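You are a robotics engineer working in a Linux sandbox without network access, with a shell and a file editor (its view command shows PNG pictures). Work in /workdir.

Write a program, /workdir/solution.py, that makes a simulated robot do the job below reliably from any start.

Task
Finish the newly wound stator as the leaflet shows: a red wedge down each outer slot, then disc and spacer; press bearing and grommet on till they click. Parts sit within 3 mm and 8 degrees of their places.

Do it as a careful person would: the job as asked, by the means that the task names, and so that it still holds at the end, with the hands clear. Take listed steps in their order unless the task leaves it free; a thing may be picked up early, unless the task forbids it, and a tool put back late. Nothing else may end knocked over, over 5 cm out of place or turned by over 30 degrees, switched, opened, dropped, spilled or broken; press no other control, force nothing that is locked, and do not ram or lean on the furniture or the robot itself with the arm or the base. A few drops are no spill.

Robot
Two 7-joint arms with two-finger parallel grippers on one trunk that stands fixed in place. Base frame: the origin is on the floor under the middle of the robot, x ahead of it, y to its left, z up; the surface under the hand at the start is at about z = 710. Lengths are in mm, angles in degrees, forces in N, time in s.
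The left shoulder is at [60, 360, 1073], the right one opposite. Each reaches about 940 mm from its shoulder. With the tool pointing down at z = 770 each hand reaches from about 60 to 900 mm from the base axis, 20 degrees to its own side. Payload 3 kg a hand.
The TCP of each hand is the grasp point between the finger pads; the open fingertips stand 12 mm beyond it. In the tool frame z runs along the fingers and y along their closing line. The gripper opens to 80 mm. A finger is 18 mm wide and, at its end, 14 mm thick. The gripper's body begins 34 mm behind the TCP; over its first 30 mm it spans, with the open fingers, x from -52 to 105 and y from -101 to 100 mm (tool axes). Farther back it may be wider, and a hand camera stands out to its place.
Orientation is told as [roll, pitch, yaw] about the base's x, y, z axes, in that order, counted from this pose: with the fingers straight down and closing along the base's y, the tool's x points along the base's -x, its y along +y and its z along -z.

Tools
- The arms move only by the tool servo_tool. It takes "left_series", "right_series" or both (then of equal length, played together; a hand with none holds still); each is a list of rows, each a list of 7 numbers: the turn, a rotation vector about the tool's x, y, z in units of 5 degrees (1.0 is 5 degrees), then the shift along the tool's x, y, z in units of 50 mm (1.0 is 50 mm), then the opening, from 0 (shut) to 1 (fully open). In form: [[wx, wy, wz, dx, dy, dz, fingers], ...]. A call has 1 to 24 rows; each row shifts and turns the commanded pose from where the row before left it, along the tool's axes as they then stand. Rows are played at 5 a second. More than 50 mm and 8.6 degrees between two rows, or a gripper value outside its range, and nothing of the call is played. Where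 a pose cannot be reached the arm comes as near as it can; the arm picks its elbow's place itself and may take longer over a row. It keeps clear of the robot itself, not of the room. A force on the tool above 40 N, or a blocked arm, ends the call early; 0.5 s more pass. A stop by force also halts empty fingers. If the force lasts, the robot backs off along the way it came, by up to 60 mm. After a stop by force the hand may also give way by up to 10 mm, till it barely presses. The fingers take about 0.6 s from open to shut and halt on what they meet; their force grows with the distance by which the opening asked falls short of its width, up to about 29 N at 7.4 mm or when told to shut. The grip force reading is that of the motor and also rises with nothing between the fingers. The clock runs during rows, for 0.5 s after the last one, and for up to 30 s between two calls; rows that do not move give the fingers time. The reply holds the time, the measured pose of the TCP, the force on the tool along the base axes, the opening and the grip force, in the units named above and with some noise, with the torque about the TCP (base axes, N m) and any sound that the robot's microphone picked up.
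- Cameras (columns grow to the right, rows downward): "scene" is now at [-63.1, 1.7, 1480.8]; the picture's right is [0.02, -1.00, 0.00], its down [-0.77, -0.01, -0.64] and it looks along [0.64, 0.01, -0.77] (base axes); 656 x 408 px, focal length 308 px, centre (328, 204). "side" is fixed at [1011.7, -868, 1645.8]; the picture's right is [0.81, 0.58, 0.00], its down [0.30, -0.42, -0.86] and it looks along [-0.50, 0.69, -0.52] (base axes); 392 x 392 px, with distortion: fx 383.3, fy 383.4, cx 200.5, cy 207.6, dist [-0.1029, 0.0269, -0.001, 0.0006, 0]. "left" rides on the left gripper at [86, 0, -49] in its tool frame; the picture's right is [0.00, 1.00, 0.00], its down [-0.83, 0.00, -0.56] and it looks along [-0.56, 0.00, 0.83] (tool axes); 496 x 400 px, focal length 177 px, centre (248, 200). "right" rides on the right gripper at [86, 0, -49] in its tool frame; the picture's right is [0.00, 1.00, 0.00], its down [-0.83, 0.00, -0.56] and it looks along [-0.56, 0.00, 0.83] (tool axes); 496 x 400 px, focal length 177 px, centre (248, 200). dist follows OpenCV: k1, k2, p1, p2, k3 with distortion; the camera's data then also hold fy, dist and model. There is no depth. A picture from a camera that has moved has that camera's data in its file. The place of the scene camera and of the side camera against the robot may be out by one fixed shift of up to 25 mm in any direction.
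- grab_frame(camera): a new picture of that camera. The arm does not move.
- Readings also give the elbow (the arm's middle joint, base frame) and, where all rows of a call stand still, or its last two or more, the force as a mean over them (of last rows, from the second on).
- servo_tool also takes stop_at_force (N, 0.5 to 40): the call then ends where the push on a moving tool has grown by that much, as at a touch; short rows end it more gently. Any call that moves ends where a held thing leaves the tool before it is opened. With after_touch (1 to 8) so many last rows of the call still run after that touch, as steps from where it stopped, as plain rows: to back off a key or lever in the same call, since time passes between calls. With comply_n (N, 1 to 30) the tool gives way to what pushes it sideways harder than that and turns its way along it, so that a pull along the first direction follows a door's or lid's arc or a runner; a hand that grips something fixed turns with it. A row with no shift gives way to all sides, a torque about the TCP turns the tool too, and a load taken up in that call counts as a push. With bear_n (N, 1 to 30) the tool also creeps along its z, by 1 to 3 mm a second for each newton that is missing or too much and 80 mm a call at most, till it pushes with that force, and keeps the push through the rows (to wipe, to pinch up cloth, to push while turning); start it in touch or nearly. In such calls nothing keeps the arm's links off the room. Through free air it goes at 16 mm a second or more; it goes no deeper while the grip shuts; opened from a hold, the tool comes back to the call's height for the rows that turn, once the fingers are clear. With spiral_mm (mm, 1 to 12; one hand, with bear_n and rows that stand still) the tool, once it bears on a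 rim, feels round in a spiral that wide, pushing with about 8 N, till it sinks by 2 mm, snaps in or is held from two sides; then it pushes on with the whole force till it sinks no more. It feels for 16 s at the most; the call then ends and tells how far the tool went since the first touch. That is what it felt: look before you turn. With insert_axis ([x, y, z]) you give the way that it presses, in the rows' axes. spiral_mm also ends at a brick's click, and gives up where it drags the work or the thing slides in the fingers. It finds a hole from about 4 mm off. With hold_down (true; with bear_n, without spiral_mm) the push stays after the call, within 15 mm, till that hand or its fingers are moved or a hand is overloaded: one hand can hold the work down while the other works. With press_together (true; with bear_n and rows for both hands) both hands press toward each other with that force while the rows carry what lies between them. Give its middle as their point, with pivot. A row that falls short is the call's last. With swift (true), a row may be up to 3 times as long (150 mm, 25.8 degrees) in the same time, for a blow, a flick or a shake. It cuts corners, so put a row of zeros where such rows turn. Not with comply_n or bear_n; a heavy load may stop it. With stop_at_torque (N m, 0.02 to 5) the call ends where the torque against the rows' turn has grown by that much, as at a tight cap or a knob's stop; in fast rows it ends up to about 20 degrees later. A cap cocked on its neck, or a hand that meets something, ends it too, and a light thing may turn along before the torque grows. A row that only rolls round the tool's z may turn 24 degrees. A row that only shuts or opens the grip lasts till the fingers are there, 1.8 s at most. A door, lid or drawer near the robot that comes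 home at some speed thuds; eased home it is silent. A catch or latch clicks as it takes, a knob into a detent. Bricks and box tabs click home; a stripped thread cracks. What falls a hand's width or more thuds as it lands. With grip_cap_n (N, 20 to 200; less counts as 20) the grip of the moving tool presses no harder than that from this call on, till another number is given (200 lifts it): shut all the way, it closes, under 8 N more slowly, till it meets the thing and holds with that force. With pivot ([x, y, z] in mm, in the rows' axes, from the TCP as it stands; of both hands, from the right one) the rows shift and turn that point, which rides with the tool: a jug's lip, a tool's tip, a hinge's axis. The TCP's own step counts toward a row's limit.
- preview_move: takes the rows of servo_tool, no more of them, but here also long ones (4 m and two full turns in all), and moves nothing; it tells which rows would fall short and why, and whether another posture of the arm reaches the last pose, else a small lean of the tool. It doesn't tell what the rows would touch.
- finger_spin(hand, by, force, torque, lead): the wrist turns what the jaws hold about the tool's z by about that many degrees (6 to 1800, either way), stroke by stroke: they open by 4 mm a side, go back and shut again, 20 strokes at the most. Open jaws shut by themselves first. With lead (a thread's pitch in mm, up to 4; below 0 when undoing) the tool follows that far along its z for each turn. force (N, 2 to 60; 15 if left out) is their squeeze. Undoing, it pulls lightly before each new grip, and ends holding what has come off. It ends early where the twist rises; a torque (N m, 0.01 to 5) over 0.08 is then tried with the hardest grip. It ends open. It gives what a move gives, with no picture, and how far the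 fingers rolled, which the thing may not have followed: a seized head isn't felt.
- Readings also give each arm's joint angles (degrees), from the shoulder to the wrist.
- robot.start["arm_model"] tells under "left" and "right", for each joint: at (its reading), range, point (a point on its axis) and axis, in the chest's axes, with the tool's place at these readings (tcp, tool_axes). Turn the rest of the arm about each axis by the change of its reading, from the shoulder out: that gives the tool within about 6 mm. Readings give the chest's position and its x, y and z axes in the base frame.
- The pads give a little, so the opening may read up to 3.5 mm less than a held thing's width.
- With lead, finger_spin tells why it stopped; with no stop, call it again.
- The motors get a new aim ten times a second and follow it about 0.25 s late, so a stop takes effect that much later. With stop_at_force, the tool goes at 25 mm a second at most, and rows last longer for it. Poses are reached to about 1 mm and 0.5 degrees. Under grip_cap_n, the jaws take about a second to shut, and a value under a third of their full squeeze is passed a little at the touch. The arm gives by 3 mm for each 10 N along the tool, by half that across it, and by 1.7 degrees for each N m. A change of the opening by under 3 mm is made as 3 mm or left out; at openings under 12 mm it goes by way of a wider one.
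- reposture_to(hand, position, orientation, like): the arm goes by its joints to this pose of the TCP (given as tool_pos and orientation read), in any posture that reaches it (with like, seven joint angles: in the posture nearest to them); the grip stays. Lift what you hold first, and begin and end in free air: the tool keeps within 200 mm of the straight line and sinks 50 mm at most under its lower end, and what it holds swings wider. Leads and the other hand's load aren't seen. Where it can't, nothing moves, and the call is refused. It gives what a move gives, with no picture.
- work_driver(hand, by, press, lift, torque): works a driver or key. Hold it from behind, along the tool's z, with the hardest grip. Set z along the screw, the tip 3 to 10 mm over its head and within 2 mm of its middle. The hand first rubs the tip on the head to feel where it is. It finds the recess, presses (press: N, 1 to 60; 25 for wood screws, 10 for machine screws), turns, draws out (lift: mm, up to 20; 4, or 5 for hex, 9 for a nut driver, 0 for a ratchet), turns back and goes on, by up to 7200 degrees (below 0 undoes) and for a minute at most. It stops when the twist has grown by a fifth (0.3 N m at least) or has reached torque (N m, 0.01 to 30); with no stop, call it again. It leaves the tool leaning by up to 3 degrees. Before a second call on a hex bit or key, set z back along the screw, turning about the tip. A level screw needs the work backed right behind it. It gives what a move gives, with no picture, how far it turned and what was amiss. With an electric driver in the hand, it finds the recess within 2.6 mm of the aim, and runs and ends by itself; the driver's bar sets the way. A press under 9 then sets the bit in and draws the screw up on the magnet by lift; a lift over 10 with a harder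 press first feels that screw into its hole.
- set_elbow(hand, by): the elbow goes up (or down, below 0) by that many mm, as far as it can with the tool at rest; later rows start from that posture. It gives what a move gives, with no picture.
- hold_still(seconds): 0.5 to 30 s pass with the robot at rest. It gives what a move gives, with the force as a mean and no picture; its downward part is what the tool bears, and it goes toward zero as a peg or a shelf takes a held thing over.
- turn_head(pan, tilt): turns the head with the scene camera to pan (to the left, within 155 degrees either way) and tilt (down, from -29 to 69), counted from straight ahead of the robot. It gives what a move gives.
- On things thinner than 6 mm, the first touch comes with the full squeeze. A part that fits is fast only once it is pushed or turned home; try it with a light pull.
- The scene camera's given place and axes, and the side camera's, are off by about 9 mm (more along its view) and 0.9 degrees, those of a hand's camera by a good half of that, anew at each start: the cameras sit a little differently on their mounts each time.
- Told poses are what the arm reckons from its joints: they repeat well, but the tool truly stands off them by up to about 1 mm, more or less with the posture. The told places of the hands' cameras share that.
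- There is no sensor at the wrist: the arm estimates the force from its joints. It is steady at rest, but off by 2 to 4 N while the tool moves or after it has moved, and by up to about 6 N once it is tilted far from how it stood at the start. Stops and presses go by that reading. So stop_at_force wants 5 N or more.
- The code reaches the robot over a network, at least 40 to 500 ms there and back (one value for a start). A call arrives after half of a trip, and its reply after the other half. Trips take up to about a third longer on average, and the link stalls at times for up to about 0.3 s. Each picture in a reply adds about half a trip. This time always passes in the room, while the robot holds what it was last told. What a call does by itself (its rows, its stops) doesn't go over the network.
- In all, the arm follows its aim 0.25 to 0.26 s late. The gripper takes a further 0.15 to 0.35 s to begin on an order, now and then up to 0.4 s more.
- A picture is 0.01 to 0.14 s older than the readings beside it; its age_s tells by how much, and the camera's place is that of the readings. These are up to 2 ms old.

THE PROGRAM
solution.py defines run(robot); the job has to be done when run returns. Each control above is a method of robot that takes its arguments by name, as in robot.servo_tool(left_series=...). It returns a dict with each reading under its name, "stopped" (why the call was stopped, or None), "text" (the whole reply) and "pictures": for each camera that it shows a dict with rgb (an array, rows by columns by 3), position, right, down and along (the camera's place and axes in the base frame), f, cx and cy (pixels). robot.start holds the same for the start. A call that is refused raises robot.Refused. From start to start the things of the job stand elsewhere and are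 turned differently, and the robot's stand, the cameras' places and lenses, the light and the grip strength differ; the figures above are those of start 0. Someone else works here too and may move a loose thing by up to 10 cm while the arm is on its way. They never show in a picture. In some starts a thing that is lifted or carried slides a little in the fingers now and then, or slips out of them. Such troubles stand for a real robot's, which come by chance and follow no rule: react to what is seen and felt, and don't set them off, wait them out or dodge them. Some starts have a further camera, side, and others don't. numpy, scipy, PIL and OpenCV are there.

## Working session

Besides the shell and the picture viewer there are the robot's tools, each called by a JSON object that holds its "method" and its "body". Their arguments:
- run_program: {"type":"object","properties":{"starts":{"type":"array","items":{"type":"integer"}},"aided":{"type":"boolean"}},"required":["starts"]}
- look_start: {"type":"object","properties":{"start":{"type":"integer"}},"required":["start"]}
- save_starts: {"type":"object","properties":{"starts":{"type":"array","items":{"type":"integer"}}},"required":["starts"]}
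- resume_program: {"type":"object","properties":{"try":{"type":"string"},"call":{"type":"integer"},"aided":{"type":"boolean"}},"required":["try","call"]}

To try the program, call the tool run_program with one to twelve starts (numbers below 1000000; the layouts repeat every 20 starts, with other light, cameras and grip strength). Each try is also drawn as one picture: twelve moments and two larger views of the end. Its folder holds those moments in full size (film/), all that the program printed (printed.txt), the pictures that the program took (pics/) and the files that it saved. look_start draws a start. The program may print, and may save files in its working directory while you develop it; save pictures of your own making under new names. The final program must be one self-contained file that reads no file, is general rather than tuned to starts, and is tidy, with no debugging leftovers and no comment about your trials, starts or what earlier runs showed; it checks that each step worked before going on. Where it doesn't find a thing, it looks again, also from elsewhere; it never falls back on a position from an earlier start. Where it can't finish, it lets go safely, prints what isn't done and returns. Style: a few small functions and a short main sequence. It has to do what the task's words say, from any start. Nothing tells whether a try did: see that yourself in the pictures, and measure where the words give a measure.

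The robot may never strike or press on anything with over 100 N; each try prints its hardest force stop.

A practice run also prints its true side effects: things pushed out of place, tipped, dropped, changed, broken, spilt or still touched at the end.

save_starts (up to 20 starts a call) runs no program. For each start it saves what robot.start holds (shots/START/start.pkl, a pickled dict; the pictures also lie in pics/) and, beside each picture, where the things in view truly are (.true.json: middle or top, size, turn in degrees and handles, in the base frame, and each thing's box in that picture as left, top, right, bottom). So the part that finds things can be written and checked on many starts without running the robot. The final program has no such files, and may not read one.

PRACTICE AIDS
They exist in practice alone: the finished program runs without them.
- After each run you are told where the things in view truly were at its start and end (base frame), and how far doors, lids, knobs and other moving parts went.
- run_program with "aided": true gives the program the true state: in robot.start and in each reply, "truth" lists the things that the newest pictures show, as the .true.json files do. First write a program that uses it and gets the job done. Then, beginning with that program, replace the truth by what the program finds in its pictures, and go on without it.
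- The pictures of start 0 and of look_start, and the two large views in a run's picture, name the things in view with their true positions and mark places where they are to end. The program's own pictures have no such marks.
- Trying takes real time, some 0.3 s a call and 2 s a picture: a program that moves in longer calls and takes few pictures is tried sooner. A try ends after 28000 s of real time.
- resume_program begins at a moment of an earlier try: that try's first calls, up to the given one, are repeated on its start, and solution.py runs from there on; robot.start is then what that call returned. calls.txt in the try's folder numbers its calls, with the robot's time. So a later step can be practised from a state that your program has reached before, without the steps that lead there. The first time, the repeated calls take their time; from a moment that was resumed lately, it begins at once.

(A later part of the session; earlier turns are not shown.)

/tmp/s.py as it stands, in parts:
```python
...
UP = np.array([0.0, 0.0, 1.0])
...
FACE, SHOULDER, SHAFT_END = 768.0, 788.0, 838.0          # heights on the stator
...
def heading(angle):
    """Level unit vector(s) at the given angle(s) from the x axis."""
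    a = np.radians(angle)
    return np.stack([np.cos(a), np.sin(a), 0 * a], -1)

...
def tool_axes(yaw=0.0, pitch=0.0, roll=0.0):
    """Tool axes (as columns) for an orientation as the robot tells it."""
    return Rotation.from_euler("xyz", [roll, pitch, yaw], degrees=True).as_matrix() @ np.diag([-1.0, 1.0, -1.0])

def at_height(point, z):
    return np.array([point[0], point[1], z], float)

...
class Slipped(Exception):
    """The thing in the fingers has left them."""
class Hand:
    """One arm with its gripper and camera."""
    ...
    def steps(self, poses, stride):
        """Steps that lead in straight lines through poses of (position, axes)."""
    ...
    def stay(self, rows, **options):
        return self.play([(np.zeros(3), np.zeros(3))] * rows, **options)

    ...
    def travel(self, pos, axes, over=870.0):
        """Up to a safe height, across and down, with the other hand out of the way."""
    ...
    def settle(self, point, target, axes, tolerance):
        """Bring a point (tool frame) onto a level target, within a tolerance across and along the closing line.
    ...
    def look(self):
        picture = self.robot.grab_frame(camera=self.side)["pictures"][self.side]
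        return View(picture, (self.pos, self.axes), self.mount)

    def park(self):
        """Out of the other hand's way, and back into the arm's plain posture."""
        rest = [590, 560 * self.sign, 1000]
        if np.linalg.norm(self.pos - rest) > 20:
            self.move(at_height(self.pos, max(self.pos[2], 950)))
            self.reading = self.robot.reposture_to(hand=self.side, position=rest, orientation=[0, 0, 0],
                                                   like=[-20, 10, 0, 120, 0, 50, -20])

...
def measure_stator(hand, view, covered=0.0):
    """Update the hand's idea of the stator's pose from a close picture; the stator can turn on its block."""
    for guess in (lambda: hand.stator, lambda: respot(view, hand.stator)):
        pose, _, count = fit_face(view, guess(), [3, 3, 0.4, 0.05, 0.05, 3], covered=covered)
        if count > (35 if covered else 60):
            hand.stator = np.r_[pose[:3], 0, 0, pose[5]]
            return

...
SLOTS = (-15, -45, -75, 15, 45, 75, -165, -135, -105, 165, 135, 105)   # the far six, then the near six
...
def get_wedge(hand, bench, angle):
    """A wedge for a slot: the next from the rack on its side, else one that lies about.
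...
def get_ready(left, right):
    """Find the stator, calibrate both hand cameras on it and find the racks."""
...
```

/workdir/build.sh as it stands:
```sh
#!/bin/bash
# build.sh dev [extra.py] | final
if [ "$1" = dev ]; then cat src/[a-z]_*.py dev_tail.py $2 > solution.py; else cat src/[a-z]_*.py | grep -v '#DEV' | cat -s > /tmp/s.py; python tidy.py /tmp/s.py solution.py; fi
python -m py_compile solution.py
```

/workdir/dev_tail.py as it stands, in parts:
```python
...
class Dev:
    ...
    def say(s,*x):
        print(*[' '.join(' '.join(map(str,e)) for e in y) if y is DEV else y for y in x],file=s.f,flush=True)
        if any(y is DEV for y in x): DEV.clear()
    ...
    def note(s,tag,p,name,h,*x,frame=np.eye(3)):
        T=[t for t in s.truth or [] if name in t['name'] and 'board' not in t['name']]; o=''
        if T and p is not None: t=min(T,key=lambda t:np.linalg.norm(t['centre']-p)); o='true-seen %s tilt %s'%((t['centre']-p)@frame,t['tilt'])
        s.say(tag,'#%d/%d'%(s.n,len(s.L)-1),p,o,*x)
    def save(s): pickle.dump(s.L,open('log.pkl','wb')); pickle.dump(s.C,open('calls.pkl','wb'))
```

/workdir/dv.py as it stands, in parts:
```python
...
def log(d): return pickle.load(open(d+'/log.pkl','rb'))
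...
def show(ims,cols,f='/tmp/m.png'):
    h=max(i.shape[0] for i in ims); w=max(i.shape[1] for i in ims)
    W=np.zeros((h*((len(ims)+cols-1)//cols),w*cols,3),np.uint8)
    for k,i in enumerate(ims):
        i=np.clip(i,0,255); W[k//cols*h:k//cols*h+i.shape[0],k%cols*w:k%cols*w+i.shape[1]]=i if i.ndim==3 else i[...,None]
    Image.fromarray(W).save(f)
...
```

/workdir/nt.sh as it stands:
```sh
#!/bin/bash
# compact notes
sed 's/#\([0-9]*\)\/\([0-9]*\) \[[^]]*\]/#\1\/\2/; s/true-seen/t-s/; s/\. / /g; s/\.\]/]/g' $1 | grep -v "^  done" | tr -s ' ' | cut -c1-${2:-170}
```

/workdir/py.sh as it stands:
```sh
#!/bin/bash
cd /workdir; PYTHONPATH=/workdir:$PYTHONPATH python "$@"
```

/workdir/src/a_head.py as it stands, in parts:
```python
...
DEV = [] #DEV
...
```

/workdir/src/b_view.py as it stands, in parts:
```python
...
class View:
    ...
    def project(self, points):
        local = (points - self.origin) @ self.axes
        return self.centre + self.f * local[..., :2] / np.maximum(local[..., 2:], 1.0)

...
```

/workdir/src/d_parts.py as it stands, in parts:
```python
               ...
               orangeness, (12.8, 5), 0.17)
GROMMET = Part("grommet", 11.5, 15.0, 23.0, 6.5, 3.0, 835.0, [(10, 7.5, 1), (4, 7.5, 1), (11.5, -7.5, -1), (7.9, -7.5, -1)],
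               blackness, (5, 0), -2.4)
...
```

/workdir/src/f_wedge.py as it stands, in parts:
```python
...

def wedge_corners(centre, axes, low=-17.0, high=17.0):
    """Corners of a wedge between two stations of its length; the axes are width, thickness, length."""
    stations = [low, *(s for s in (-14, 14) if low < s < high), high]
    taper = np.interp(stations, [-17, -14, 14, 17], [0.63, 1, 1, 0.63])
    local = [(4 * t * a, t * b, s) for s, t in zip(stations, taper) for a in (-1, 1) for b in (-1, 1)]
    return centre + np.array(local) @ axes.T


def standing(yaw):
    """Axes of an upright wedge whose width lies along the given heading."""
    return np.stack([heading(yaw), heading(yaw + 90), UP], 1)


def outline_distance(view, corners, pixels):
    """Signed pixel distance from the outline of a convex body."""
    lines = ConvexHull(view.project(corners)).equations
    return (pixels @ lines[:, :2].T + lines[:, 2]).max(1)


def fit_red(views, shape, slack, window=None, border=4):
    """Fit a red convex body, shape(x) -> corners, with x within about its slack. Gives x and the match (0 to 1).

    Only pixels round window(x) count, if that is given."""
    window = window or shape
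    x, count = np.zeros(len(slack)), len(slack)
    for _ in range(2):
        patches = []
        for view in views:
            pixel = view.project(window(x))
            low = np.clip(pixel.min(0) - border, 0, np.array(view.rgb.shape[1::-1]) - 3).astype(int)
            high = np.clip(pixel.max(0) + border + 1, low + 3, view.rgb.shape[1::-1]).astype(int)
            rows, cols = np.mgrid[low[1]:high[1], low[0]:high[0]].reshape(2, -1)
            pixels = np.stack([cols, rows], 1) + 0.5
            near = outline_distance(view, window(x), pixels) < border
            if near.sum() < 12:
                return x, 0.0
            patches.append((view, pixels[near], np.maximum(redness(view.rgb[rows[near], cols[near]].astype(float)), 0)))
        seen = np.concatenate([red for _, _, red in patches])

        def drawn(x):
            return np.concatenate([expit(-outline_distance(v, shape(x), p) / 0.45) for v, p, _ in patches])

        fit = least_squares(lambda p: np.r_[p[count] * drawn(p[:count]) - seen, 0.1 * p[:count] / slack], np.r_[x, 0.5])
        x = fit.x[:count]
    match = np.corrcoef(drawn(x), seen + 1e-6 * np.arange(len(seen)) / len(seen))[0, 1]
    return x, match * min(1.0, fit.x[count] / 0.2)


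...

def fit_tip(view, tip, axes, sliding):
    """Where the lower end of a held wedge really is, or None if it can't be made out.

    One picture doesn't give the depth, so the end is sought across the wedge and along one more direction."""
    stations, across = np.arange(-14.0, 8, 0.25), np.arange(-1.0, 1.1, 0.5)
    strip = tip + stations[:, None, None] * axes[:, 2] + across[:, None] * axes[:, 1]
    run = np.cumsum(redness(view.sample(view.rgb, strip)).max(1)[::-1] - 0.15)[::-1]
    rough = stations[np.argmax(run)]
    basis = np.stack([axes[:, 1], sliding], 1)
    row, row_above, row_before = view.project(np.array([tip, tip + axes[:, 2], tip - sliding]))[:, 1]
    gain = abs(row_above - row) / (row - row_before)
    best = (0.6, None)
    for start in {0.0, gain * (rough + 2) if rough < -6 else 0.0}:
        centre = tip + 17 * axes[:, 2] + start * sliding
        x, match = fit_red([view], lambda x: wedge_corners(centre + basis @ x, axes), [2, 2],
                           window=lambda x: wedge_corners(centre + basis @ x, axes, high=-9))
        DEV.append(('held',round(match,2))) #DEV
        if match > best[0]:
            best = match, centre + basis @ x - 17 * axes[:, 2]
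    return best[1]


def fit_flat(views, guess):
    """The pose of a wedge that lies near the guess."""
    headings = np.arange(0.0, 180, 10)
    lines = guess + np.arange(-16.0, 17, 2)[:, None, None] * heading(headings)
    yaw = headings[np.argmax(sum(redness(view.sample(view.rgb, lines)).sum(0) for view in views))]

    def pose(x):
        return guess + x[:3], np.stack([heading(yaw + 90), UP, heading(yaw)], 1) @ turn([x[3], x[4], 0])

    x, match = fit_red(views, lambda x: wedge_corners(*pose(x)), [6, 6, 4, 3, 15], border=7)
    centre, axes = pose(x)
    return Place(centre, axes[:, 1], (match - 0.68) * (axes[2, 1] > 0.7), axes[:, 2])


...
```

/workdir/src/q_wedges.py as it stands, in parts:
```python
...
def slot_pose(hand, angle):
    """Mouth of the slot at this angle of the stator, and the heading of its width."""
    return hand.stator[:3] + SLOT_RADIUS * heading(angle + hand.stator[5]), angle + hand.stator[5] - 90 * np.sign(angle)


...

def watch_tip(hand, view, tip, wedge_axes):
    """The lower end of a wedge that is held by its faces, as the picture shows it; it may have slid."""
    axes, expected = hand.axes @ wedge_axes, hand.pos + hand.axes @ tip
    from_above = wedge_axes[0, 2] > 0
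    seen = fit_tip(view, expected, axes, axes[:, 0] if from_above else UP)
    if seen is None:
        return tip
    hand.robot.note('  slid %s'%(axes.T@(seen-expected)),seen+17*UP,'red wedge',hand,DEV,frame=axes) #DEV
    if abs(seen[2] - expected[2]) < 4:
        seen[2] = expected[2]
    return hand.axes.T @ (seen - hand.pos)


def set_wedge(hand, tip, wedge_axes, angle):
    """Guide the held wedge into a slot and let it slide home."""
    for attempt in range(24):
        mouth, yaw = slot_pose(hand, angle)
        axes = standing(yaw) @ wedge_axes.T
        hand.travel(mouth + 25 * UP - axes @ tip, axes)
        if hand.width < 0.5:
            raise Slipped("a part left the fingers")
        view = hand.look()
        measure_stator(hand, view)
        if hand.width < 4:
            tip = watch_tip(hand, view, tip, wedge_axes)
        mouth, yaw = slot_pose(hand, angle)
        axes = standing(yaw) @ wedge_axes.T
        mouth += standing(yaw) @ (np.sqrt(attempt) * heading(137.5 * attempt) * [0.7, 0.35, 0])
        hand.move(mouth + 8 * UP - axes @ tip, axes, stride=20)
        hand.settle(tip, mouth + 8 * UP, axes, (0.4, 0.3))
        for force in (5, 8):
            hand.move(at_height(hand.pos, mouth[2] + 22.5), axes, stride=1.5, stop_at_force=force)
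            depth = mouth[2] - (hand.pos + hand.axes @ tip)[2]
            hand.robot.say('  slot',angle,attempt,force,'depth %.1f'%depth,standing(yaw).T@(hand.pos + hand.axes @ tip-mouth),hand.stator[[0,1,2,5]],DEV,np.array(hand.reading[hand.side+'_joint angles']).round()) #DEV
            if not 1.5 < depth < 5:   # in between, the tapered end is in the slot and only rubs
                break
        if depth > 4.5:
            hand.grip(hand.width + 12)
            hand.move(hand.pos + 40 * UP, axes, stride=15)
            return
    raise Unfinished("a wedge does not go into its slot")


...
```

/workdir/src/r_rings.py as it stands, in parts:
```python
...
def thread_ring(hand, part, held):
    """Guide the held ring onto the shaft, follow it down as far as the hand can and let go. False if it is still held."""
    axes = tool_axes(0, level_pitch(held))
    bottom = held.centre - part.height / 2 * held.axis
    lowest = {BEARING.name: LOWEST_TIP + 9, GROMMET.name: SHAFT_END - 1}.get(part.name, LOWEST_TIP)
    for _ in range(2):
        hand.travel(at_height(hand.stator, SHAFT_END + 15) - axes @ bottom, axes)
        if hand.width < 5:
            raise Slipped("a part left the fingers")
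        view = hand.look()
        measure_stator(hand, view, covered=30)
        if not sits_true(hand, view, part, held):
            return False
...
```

```bash
cd /workdir; cp -r src src_v1; cat > ed.py <<'EOF'
def sub(p,a,b):
    p='/workdir/src/'+p; s=open(p).read(); assert s.count(a)==1,(p,a,s.count(a)); open(p,'w').write(s.replace(a,b))
def cut(p,a,b):
    p='/workdir/src/'+p; s=open(p).read(); i=s.index(a); j=s.index(b,i); open(p,'w').write(s[:i]+s[j:])
def put(p,a,b,new):
    p='/workdir/src/'+p; s=open(p).read(); i=s.index(a); j=s.index(b,i+1) if b else len(s); open(p,'w').write(s[:i]+new+s[j:])
EOF
python - <<'EOF'
from ed import *
cut('f_wedge.py','def fit_tip(','def fit_flat(')
cut('q_wedges.py','def watch_tip(','def set_wedge(')
sub('f_wedge.py','''def fit_red(views, shape, slack, window=None, border=4):
    """Fit a red convex body, shape(x) -> corners, with x within about its slack. Gives x and the match (0 to 1).

    Only pixels round window(x) count, if that is given."""
    window = window or shape
''','''def fit_red(views, shape, slack, border=4):
    """Fit a red convex body, shape(x) -> corners, with x within about its slack. Gives x and the match (0 to 1)."""
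''')
sub('f_wedge.py','view.project(window(x))','view.project(shape(x))')
sub('f_wedge.py','outline_distance(view, window(x), pixels)','outline_distance(view, shape(x), pixels)')
sub('f_wedge.py','''def wedge_corners(centre, axes, low=-17.0, high=17.0):
    """Corners of a wedge between two stations of its length; the axes are width, thickness, length."""
    stations = [low, *(s for s in (-14, 14) if low < s < high), high]
''','''def wedge_corners(centre, axes, low=-17.0):
    """Corners of a wedge from a station of its length on; the axes are width, thickness, length."""
    stations = [low, *(s for s in (-14, 14, 17) if s > low)]
''')
put('q_wedges.py','def set_wedge(','        for force in (5, 8):','''def set_wedge(hand, tip, wedge_axes, angle):
    """Guide the held wedge into a slot and let it slide home. It may have slid in the fingers, so it is felt down from well above."""
    for attempt in range(24):
        mouth, yaw = slot_pose(hand, angle)
        axes = standing(yaw) @ wedge_axes.T
        hand.travel(mouth + 25 * UP - axes @ tip, axes)
        if hand.width < 0.5:
            raise Slipped("a part left the fingers")
        measure_stator(hand, hand.look())
        hand.robot.note('  carried',hand.pos+hand.axes@tip+17*UP,'red wedge',hand,DEV,frame=standing(yaw)) #DEV
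        mouth, yaw = slot_pose(hand, angle)
        axes = standing(yaw) @ wedge_axes.T
        mouth += standing(yaw) @ (np.sqrt(attempt) * heading(137.5 * attempt) * [0.7, 0.35, 0])
        hand.settle(tip, mouth + 16 * UP, axes, (0.4, 0.3))
''')
sub('d_parts.py','11.5, 15.0, 23.0, 6.5, 3.0, 835.0','11.5, 15.0, 23.0, 10.5, 6.0, 835.0')
sub('r_rings.py','GROMMET.name: SHAFT_END - 1}','GROMMET.name: SHAFT_END - 5}')
EOF
cat mkres.py; cat exp/x3.py; ls exp
```

```text
# mkres.py run_dir call  -> prints a prelude that rebuilds the hands' knowledge at that call
import sys,pickle,numpy as np
L=pickle.load(open('runs/'+sys.argv[1]+'/log.pkl','rb')); n=int(sys.argv[2]); K={}
for l in L:
    if l['n']<=n and l['stator'] is not None: K[l['cam']]=([float(v) for v in l['trim']],[float(v) for v in l['stator']])
print('KNOWN=',K)
print('''
def resumed(robot):
    robot=Dev(robot); r=robot.hold_still(seconds=0.5)
    robot.start=dict(r,pictures={s:robot.grab_frame(camera=s)['pictures'][s] for s in ('left','right')})
    left,right=Hand(robot,'left'),Hand(robot,'right'); left.other,right.other=right,left
    for h in (left,right):
        h.mount,h.stator=map(np.array,KNOWN[h.side])
        if h.opening<3: h.opening=0
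    bench=Bench(left.stator)
    return robot,left,right,bench
''')
def ERR(p): return 0
def see(hand,part):
    hand.opening=60
    views = look_twice(hand, hand.stator[:3], 870)
    measure_stator(hand,views[-1],covered=30)
    places = [fit_part(views, part, at_height(hand.stator, z), UP, [1, 1, 2], lean) for z, lean in ((part.seat, 2), (SHOULDER + 3, 10))]
    place = max(places, key=lambda p: p.score)
    hand.robot.note(' seat',place.centre,part.name,hand,['%.2f'%p.score for p in places],place.axis*57,place.centre-hand.stator[:3],DEV)
    return place
def run(robot):
    robot,hand,right,bench=resumed(robot)
    part=SPACER
    try:
      for k in range(3):
        place=see(hand,part)
        if place.centre[2]<786: break
        yaw=np.degrees(np.arctan2(place.axis[1],place.axis[0]))%180-90
        axes=tool_axes(yaw)
        hand.opening=17
        hand.travel(at_height(hand.stator,870),axes)
        hand.settle(FINGERTIP, at_height(hand.stator, hand.tip[2]), axes, (0.6, 0.4))
        hand.feel_down(LOWEST_TIP,stride=3); robot.say('touch',yaw,hand.tip,hand.width,hand.reading['left_force'])
        hand.look(); robot.note('  ',hand.tip,part.name,hand)
        hand.opening=26
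        hand.stay(5); robot.say('spread',hand.tip,hand.width,hand.reading['left_force'])
        hand.look(); robot.note('  ',hand.tip,part.name,hand)
        hand.move(at_height(hand.pos,870),stride=15)
    finally: robot.save()
all.py
allerr.py
e10.py
e11.py
e2.py
e3.py
e4.py
e5.py
e6.py
e7.py
e8.py
e9.py
nowedge.py
x1.py
x2.py
x3.py
```

```bash
cd /workdir; cat > exp/x4.py <<'EOF'
def run(robot):
    robot=Dev(robot)
    left, right = Hand(robot, "left"), Hand(robot, "right")
    left.other, right.other = right, left
    try:
        bench=get_ready(left,right)
        rng=np.random.default_rng(int(abs(left.stator[1]*100+left.stator[0]*10)))
        for angle in SLOTS:
            hand,tip,wa=get_wedge(left,bench,angle)
            mouth,yaw=slot_pose(hand,angle); axes=standing(yaw)@wa.T; pos=mouth+25*UP-axes@tip
            a=hand.steps([(at_height(hand.pos,870),hand.axes)],40)
            st=hand.steps([(at_height(hand.pos,870),hand.axes),(at_height(pos,870),axes)],40)
            k=rng.integers(len(a)-1,len(st)-1)
            rows=[[*map(float,np.r_[np.asarray(w)/5,np.asarray(d)/50]),0.0 if i<k else 0.15] for i,(w,d) in enumerate(st)]
            hand.reading=robot.servo_tool(**{hand.side+'_series':rows}); hand.opening=12; hand.stay(3)
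            robot.say('drop',angle,k,len(st),robot.n)
        for h in (left,right):
            for ahead,aside in ((0,210),(0,80),(-100,60),(80,60),(-100,210)):
                for y in (-45,45):
                    h.travel(at_height(bench.middle+[ahead+10,h.sign*aside+y,0],880),tool_axes()); h.look()
        seen={}
        for l in robot.L[-20:]:
            for t in l['truth']:
                if 'red wedge' in t['name']: seen[tuple(t['centre'])]=t
        for c,t in seen.items(): robot.say('lies',np.array(c)-bench.middle,{k:v for k,v in t.items() if k in('tilt','turn','yaw')})
        left.park(); right.park()
    finally: robot.save()
EOF
./build.sh dev exp/x4.py
```

```text
(no output)
```

{"method": "run_program", "body": {"starts": [0,3,12], "aided": true}}

```text
start 0: the program ran to its end; ended at 285 s after 227 calls; force stops 0; side effects: none; picture: runs/029_start0/film.png
truly, at the start (base frame, mm): long red wedge middle [513.0, 230.0, 735.0], turned -90.0 degrees; long red wedge middle [513.0, -170.0, 735.0], turned -90.0 degrees; long red wedge middle [513.0, 198.0, 735.0], turned -90.0 degrees; long red wedge middle [513.0, -202.0, 735.0], turned -90.0 degrees; long red wedge middle [513.0, 166.0, 735.0], turned -90.0 degrees; long red wedge middle [513.0, 134.0, 735.0], turned -90.0 degrees; long red wedge middle [513.0, 102.0, 735.0], turned -90.0 degrees; long red wedge middle [513.0, 70.0, 735.0], turned -90.0 degrees; green insulating disc middle [597.0, 195.0, 731.0], turned -90.0 degrees; brass spacer middle [620.0, 77.0, 723.0], turned 47.0 degrees; orange sealed bearing middle [614.0, -247.0, 723.0], turned -34.0 degrees; black grommet middle [553.0, -209.0, 725.0], turned 100.0 degrees; wedge and disc board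 middle [565.0, 150.0, 720.0], turned -90.0 degrees; wedge and bearing board middle [565.0, -250.0, 720.0], turned -90.0 degrees; newly wound stator middle [565.0, -50.0, 781.0], turned -90.0 degrees; stator leaflet middle [756.0, 2.0, 844.0], turned -90.0 degrees
truly, at the end (base frame, mm): long red wedge middle [452.0, 135.0, 711.0], turned 169.0 degrees; long red wedge middle [593.0, -67.0, 771.0], turned 66.0 degrees; long red wedge middle [506.0, 38.0, 711.0], turned 163.0 degrees; long red wedge middle [569.0, -171.0, 719.0], turned -139.0 degrees; long red wedge middle [453.0, 90.0, 711.0], turned -3.0 degrees; long red wedge middle [533.0, -164.0, 719.0], turned 7.0 degrees; long red wedge middle [546.0, 24.0, 711.0], turned -90.0 degrees; long red wedge middle [542.0, -191.0, 719.0], turned -139.0 degrees; long red wedge middle [550.0, 74.0, 719.0], turned -100.0 degrees; long red wedge middle [573.0, -137.0, 711.0], turned -43.0 degrees; long red wedge middle [600.0, 33.0, 711.0], turned 20.0 degrees; long red wedge middle [556.0, -261.0, 719.0], turned -138.0 degrees; green insulating disc middle [597.0, 195.0, 731.0], turned -90.0 degrees; brass spacer middle [620.0, 77.0, 723.0], turned 47.0 degrees; orange sealed bearing middle [614.0, -247.0, 723.0], turned -34.0 degrees; black grommet middle [553.0, -210.0, 725.0], turned 101.0 degrees

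start 3: the program ran to its end; ended at 326 s after 220 calls; force stops 0; side effects: none; picture: runs/029_start3/film.png
truly, at the start (base frame, mm): long red wedge middle [463.0, -20.0, 735.0], turned -90.0 degrees; long red wedge middle [463.0, -52.0, 735.0], turned -90.0 degrees; long red wedge middle [463.0, -84.0, 735.0], turned -90.0 degrees; long red wedge middle [463.0, -116.0, 735.0], turned -90.0 degrees; long red wedge middle [458.0, 251.0, 735.0], turned -88.0 degrees; long red wedge middle [463.0, -148.0, 735.0], turned -90.0 degrees; long red wedge middle [459.0, 219.0, 735.0], turned -88.0 degrees; long red wedge middle [463.0, -180.0, 735.0], turned -90.0 degrees; green insulating disc middle [539.0, 347.0, 731.0], turned -88.0 degrees; brass spacer middle [537.0, 229.0, 723.0], turned -3.0 degrees; orange sealed bearing middle [423.0, -192.0, 720.0], turned -174.0 degrees; black grommet middle [423.0, -135.0, 721.0], turned -76.0 degrees; wedge and disc board middle [509.0, 301.0, 720.0], turned -88.0 degrees; wedge and bearing board middle [515.0, -100.0, 720.0], turned -90.0 degrees; newly wound stator middle [515.0, 100.0, 781.0], turned -90.0 degrees; stator leaflet middle [706.0, 152.0, 844.0], turned -90.0 degrees
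truly, at the end (base frame, mm): long red wedge middle [495.0, 251.0, 719.0], turned 56.0 degrees; long red wedge middle [509.0, 231.0, 719.0], turned 57.0 degrees; long red wedge middle [500.0, 177.0, 713.0], turned -169.0 degrees; long red wedge middle [516.0, 204.0, 719.0], turned -114.0 degrees; long red wedge middle [466.0, 42.0, 741.0], turned 9.0 degrees; long red wedge middle [475.0, 177.0, 711.0], turned 136.0 degrees; long red wedge middle [542.0, 287.0, 719.0], turned -123.0 degrees; green insulating disc middle [539.0, 347.0, 731.0], turned -88.0 degrees; brass spacer middle [537.0, 229.0, 723.0], turned -3.0 degrees; orange sealed bearing middle [423.0, -192.0, 720.0], turned -173.0 degrees; black grommet middle [423.0, -135.0, 721.0], turned -75.0 degrees; copper wire middle [630.0, 583.0, 718.0]; wedge and disc board middle [509.0, 301.0, 720.0], turned -88.0 degrees

start 12: the program ran to its end; ended at 312 s after 222 calls; force stops 0; side effects: none; picture: runs/029_start12/film.png
truly, at the start (base frame, mm): long red wedge middle [563.0, -170.0, 735.0], turned -90.0 degrees; long red wedge middle [563.0, 198.0, 735.0], turned -90.0 degrees; long red wedge middle [563.0, -202.0, 735.0], turned -90.0 degrees; long red wedge middle [563.0, 166.0, 735.0], turned -90.0 degrees; long red wedge middle [563.0, -234.0, 735.0], turned -90.0 degrees; long red wedge middle [563.0, 134.0, 735.0], turned -90.0 degrees; long red wedge middle [563.0, -266.0, 735.0], turned -90.0 degrees; long red wedge middle [563.0, 102.0, 735.0], turned -90.0 degrees; long red wedge middle [563.0, -298.0, 735.0], turned -90.0 degrees; long red wedge middle [563.0, 70.0, 735.0], turned -90.0 degrees; long red wedge middle [563.0, -330.0, 735.0], turned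 -90.0 degrees; green insulating disc middle [647.0, 195.0, 731.0], turned -90.0 degrees; brass spacer middle [627.0, 75.0, 723.0], turned 78.0 degrees; orange sealed bearing middle [618.0, -228.0, 723.0], turned 16.0 degrees; black grommet middle [527.0, -233.0, 722.0], turned 157.0 degrees; wedge and bearing board middle [615.0, -250.0, 720.0], turned -90.0 degrees
truly, at the end (base frame, mm): long red wedge middle [588.0, 44.0, 716.0], turned 90.0 degrees; long red wedge middle [569.0, -134.0, 714.0], turned -141.0 degrees; long red wedge middle [563.0, 152.0, 731.0], turned 26.0 degrees; long red wedge middle [680.0, -126.0, 711.0], turned 90.0 degrees; long red wedge middle [534.0, 34.0, 711.0], turned -84.0 degrees; long red wedge middle [563.0, -233.0, 735.0], turned -90.0 degrees; long red wedge middle [687.0, 63.0, 719.0], turned -119.0 degrees; long red wedge middle [563.0, -267.0, 735.0], turned -90.0 degrees; long red wedge middle [584.0, 42.0, 711.0], turned 90.0 degrees; long red wedge middle [610.0, -134.0, 711.0], turned -74.0 degrees; long red wedge middle [574.0, 25.0, 711.0], turned 83.0 degrees; long red wedge middle [629.0, -124.0, 714.0], turned 86.0 degrees; green insulating disc middle [646.0, 196.0, 731.0], turned -90.0 degrees; brass spacer middle [626.0, 76.0, 723.0], turned 78.0 degrees; orange sealed bearing middle [618.0, -228.0, 723.0], turned 16.0 degrees; black grommet middle [527.0, -233.0, 722.0], turned 158.0 degrees
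```

```bash
cd /workdir; for s in 0 3 12; do echo == $s; ./nt.sh runs/029_start$s/notes.txt 120 | grep -E "^lies" | sed 's/lies//; s/[{}]//g' | tr '\n' ';'; echo; grep -c . runs/029_start$s/notes.txt;  grep -E "^drop" runs/029_start$s/notes.txt | tr '\n' ';'; done; cat > t27.py <<'EOF'
from dv import *
ims=[]
for s in (0,3,12):
    L=log(f'runs/029_start{s}')
    for i in (-17,-8):
        ims.append(cv2.resize(L[i]['pic']['rgb'][:300,40:456],None,fx=1.5,fy=1.5,interpolation=cv2.INTER_CUBIC))
show(ims,2)
EOF
./py.sh t27.py
```

```text
== 0
 [-113.2 184.9 711 ] 'yaw': 169.0, 'tilt': 90; [ 27.8 -17.1 771 ] 'yaw': 66.0, 'tilt': 90; [-59.2 87.9 711 ] 'yaw': 163.0, 'tilt': 90; [ 3.8 -121.1 719 ] 'yaw': -139.0, 'tilt': 90; [-112.2 139.9 711 ] 'yaw': -3.0, 'tilt': 90; [ -32.2 -114.1 719 ] 'yaw': 7.0, 'tilt': 90; [-19.2 73.9 711 ] 'yaw': -90.0, 'tilt': 90; [ -23.2 -141.1 719 ] 'yaw': -139.0, 'tilt': 90; [-15.2 123.9 719 ] 'yaw': -100.0, 'tilt': 90; [ 7.8 -87.1 711 ] 'yaw': -43.0, 'tilt': 90; [ 34.8 82.9 711 ] 'yaw': 20.0, 'tilt': 90; [ -9.2 -211.1 719 ] 'yaw': -138.0, 'tilt': 90;
49
drop -15 10 13 58;drop -45 6 9 68;drop -75 3 7 82;drop 15 7 13 95;drop 45 2 9 106;drop 75 4 7 117;drop -165 5 13 127;drop -135 5 9 138;drop -105 4 9 148;drop 165 5 13 160;drop 135 7 9 172;drop 105 3 9 183;== 3
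 [-20.5 151.1 719 ] 'yaw': 56.0, 'tilt': 90; [ -17.5 -139.9 719 ] 'yaw': -49.0, 'tilt': 90; [ -6.5 131.1 719 ] 'yaw': 57.0, 'tilt': 90; [-27.5 -80.9 711 ] 'yaw': -117.0, 'tilt': 90; [-15.5 77.1 713 ] 'yaw': -169.0, 'tilt': 96; [-11.5 -77.9 713 ] 'yaw': 68.0, 'tilt': 87; [ 0.5 104.1 719 ] 'yaw': -114.0, 'tilt': 90; [-40.5 77.1 711 ] 'yaw': 136.0, 'tilt': 90; [ -28.5 -143.9 729 ] 'yaw': 85.0, 'tilt': 112; [ 26.5 187.1 719 ] 'yaw': -123.0, 'tilt': 90; [ -8.5 -182.9 719 ] 'yaw': 20.0, 'tilt': 90; [-49.5 -57.9 741 ] 'yaw': 9.0, 'tilt': 90;
48
drop -15 7 13 54;drop -45 5 9 67;drop -75 4 7 77;drop 15 10 13 91;drop 45 4 9 102;drop 75 4 7 112;drop -165 10 13 122;drop -135 4 9 133;drop -105 4 9 143;drop 165 8 13 156;drop 135 7 9 166;drop 105 5 9 176;== 12
 [-26.7 94.9 716 ] 'yaw': 90.0, 'tilt': 109; [-45.7 -83.1 714 ] 'yaw': -141.0, 'tilt': 90; [-51.7 202.9 731 ] 'yaw': 26.0, 'tilt': 90; [ 65.3 -75.1 711 ] 'yaw': 90.0, 'tilt': 90; [-80.7 84.9 711 ] 'yaw': -84.0, 'tilt': 90; [ -51.7 -182.1 735 ] 'yaw': -90.0, 'tilt': 6; [ 72.3 113.9 719 ] 'yaw': -119.0, 'tilt': 90; [ -51.7 -216.1 735 ] 'yaw': -90.0, 'tilt': 6; [-30.7 92.9 711 ] 'yaw': 90.0, 'tilt': 90; [ -4.7 -83.1 711 ] 'yaw': -74.0, 'tilt': 90; [-40.7 75.9 711 ] 'yaw': 83.0, 'tilt': 90; [ 14.3 -73.1 714 ] 'yaw': 86.0, 'tilt': 90;
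48
drop -15 8 13 55;drop -45 7 9 65;drop -75 2 7 76;drop 15 3 13 88;drop 45 4 9 98;drop 75 3 7 111;drop -165 2 13 123;drop -135 5 9 133;drop -105 7 9 143;drop 165 9 13 156;drop 135 3 9 166;drop 105 6 9 178;
```

View /tmp/m.png

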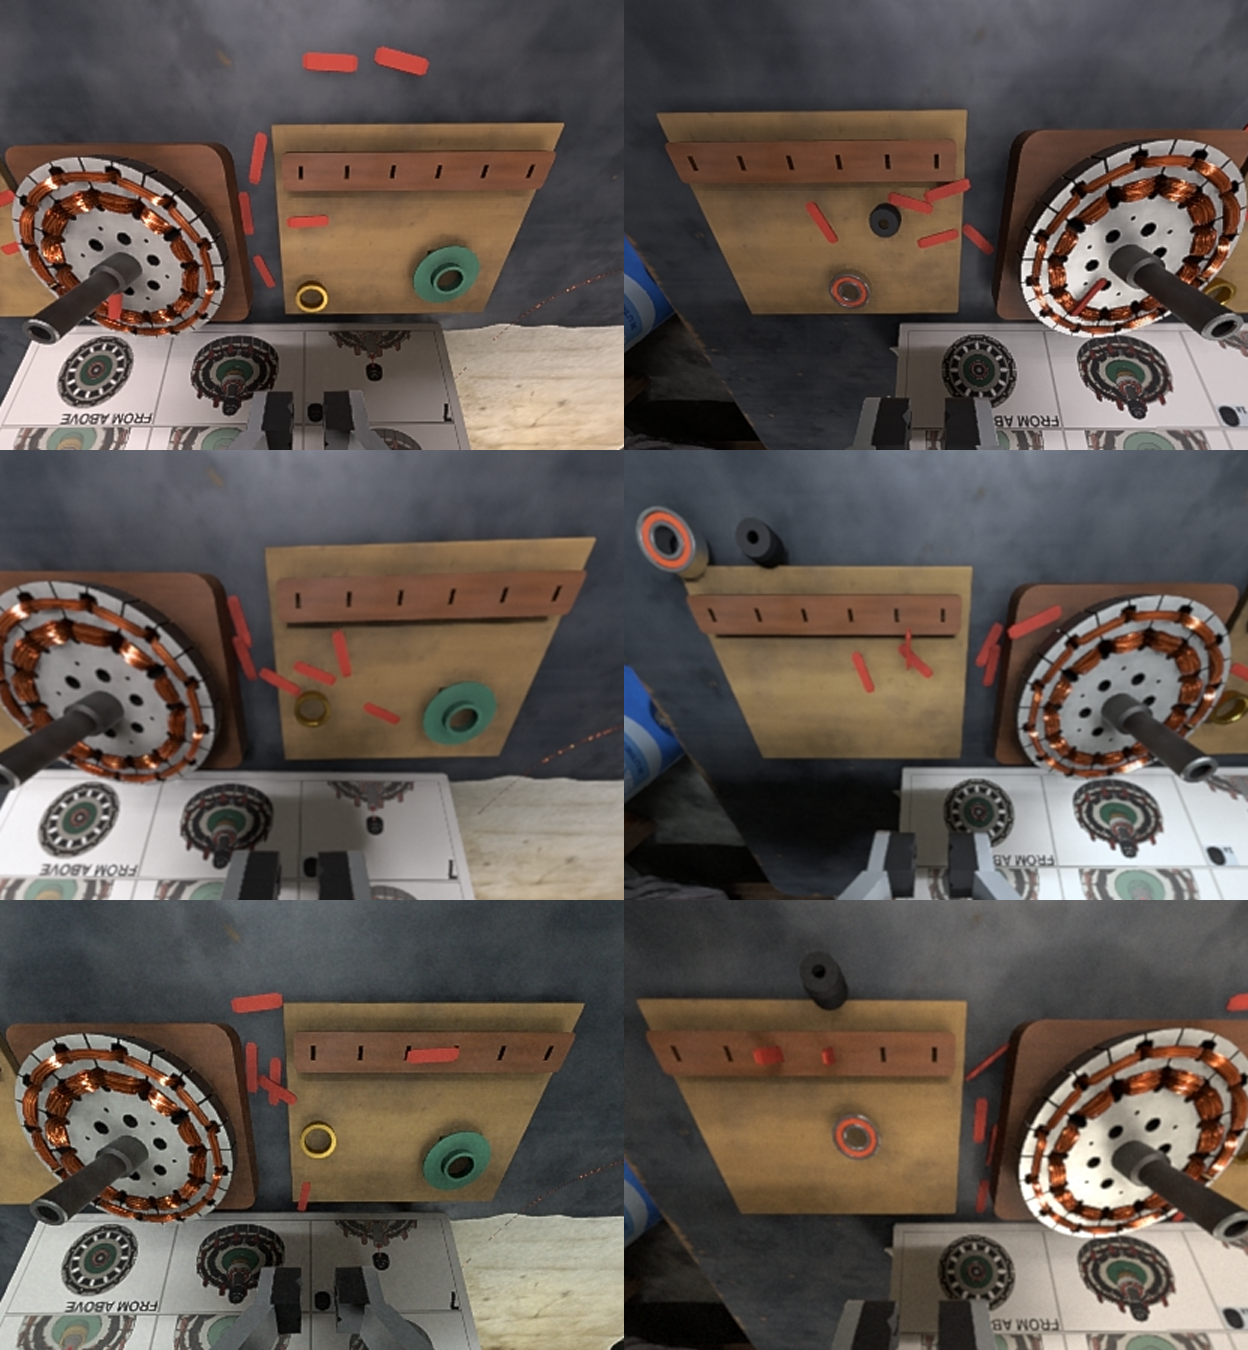

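```bash
cd /workdir; ./build.sh dev
```

```text
(no output)
```

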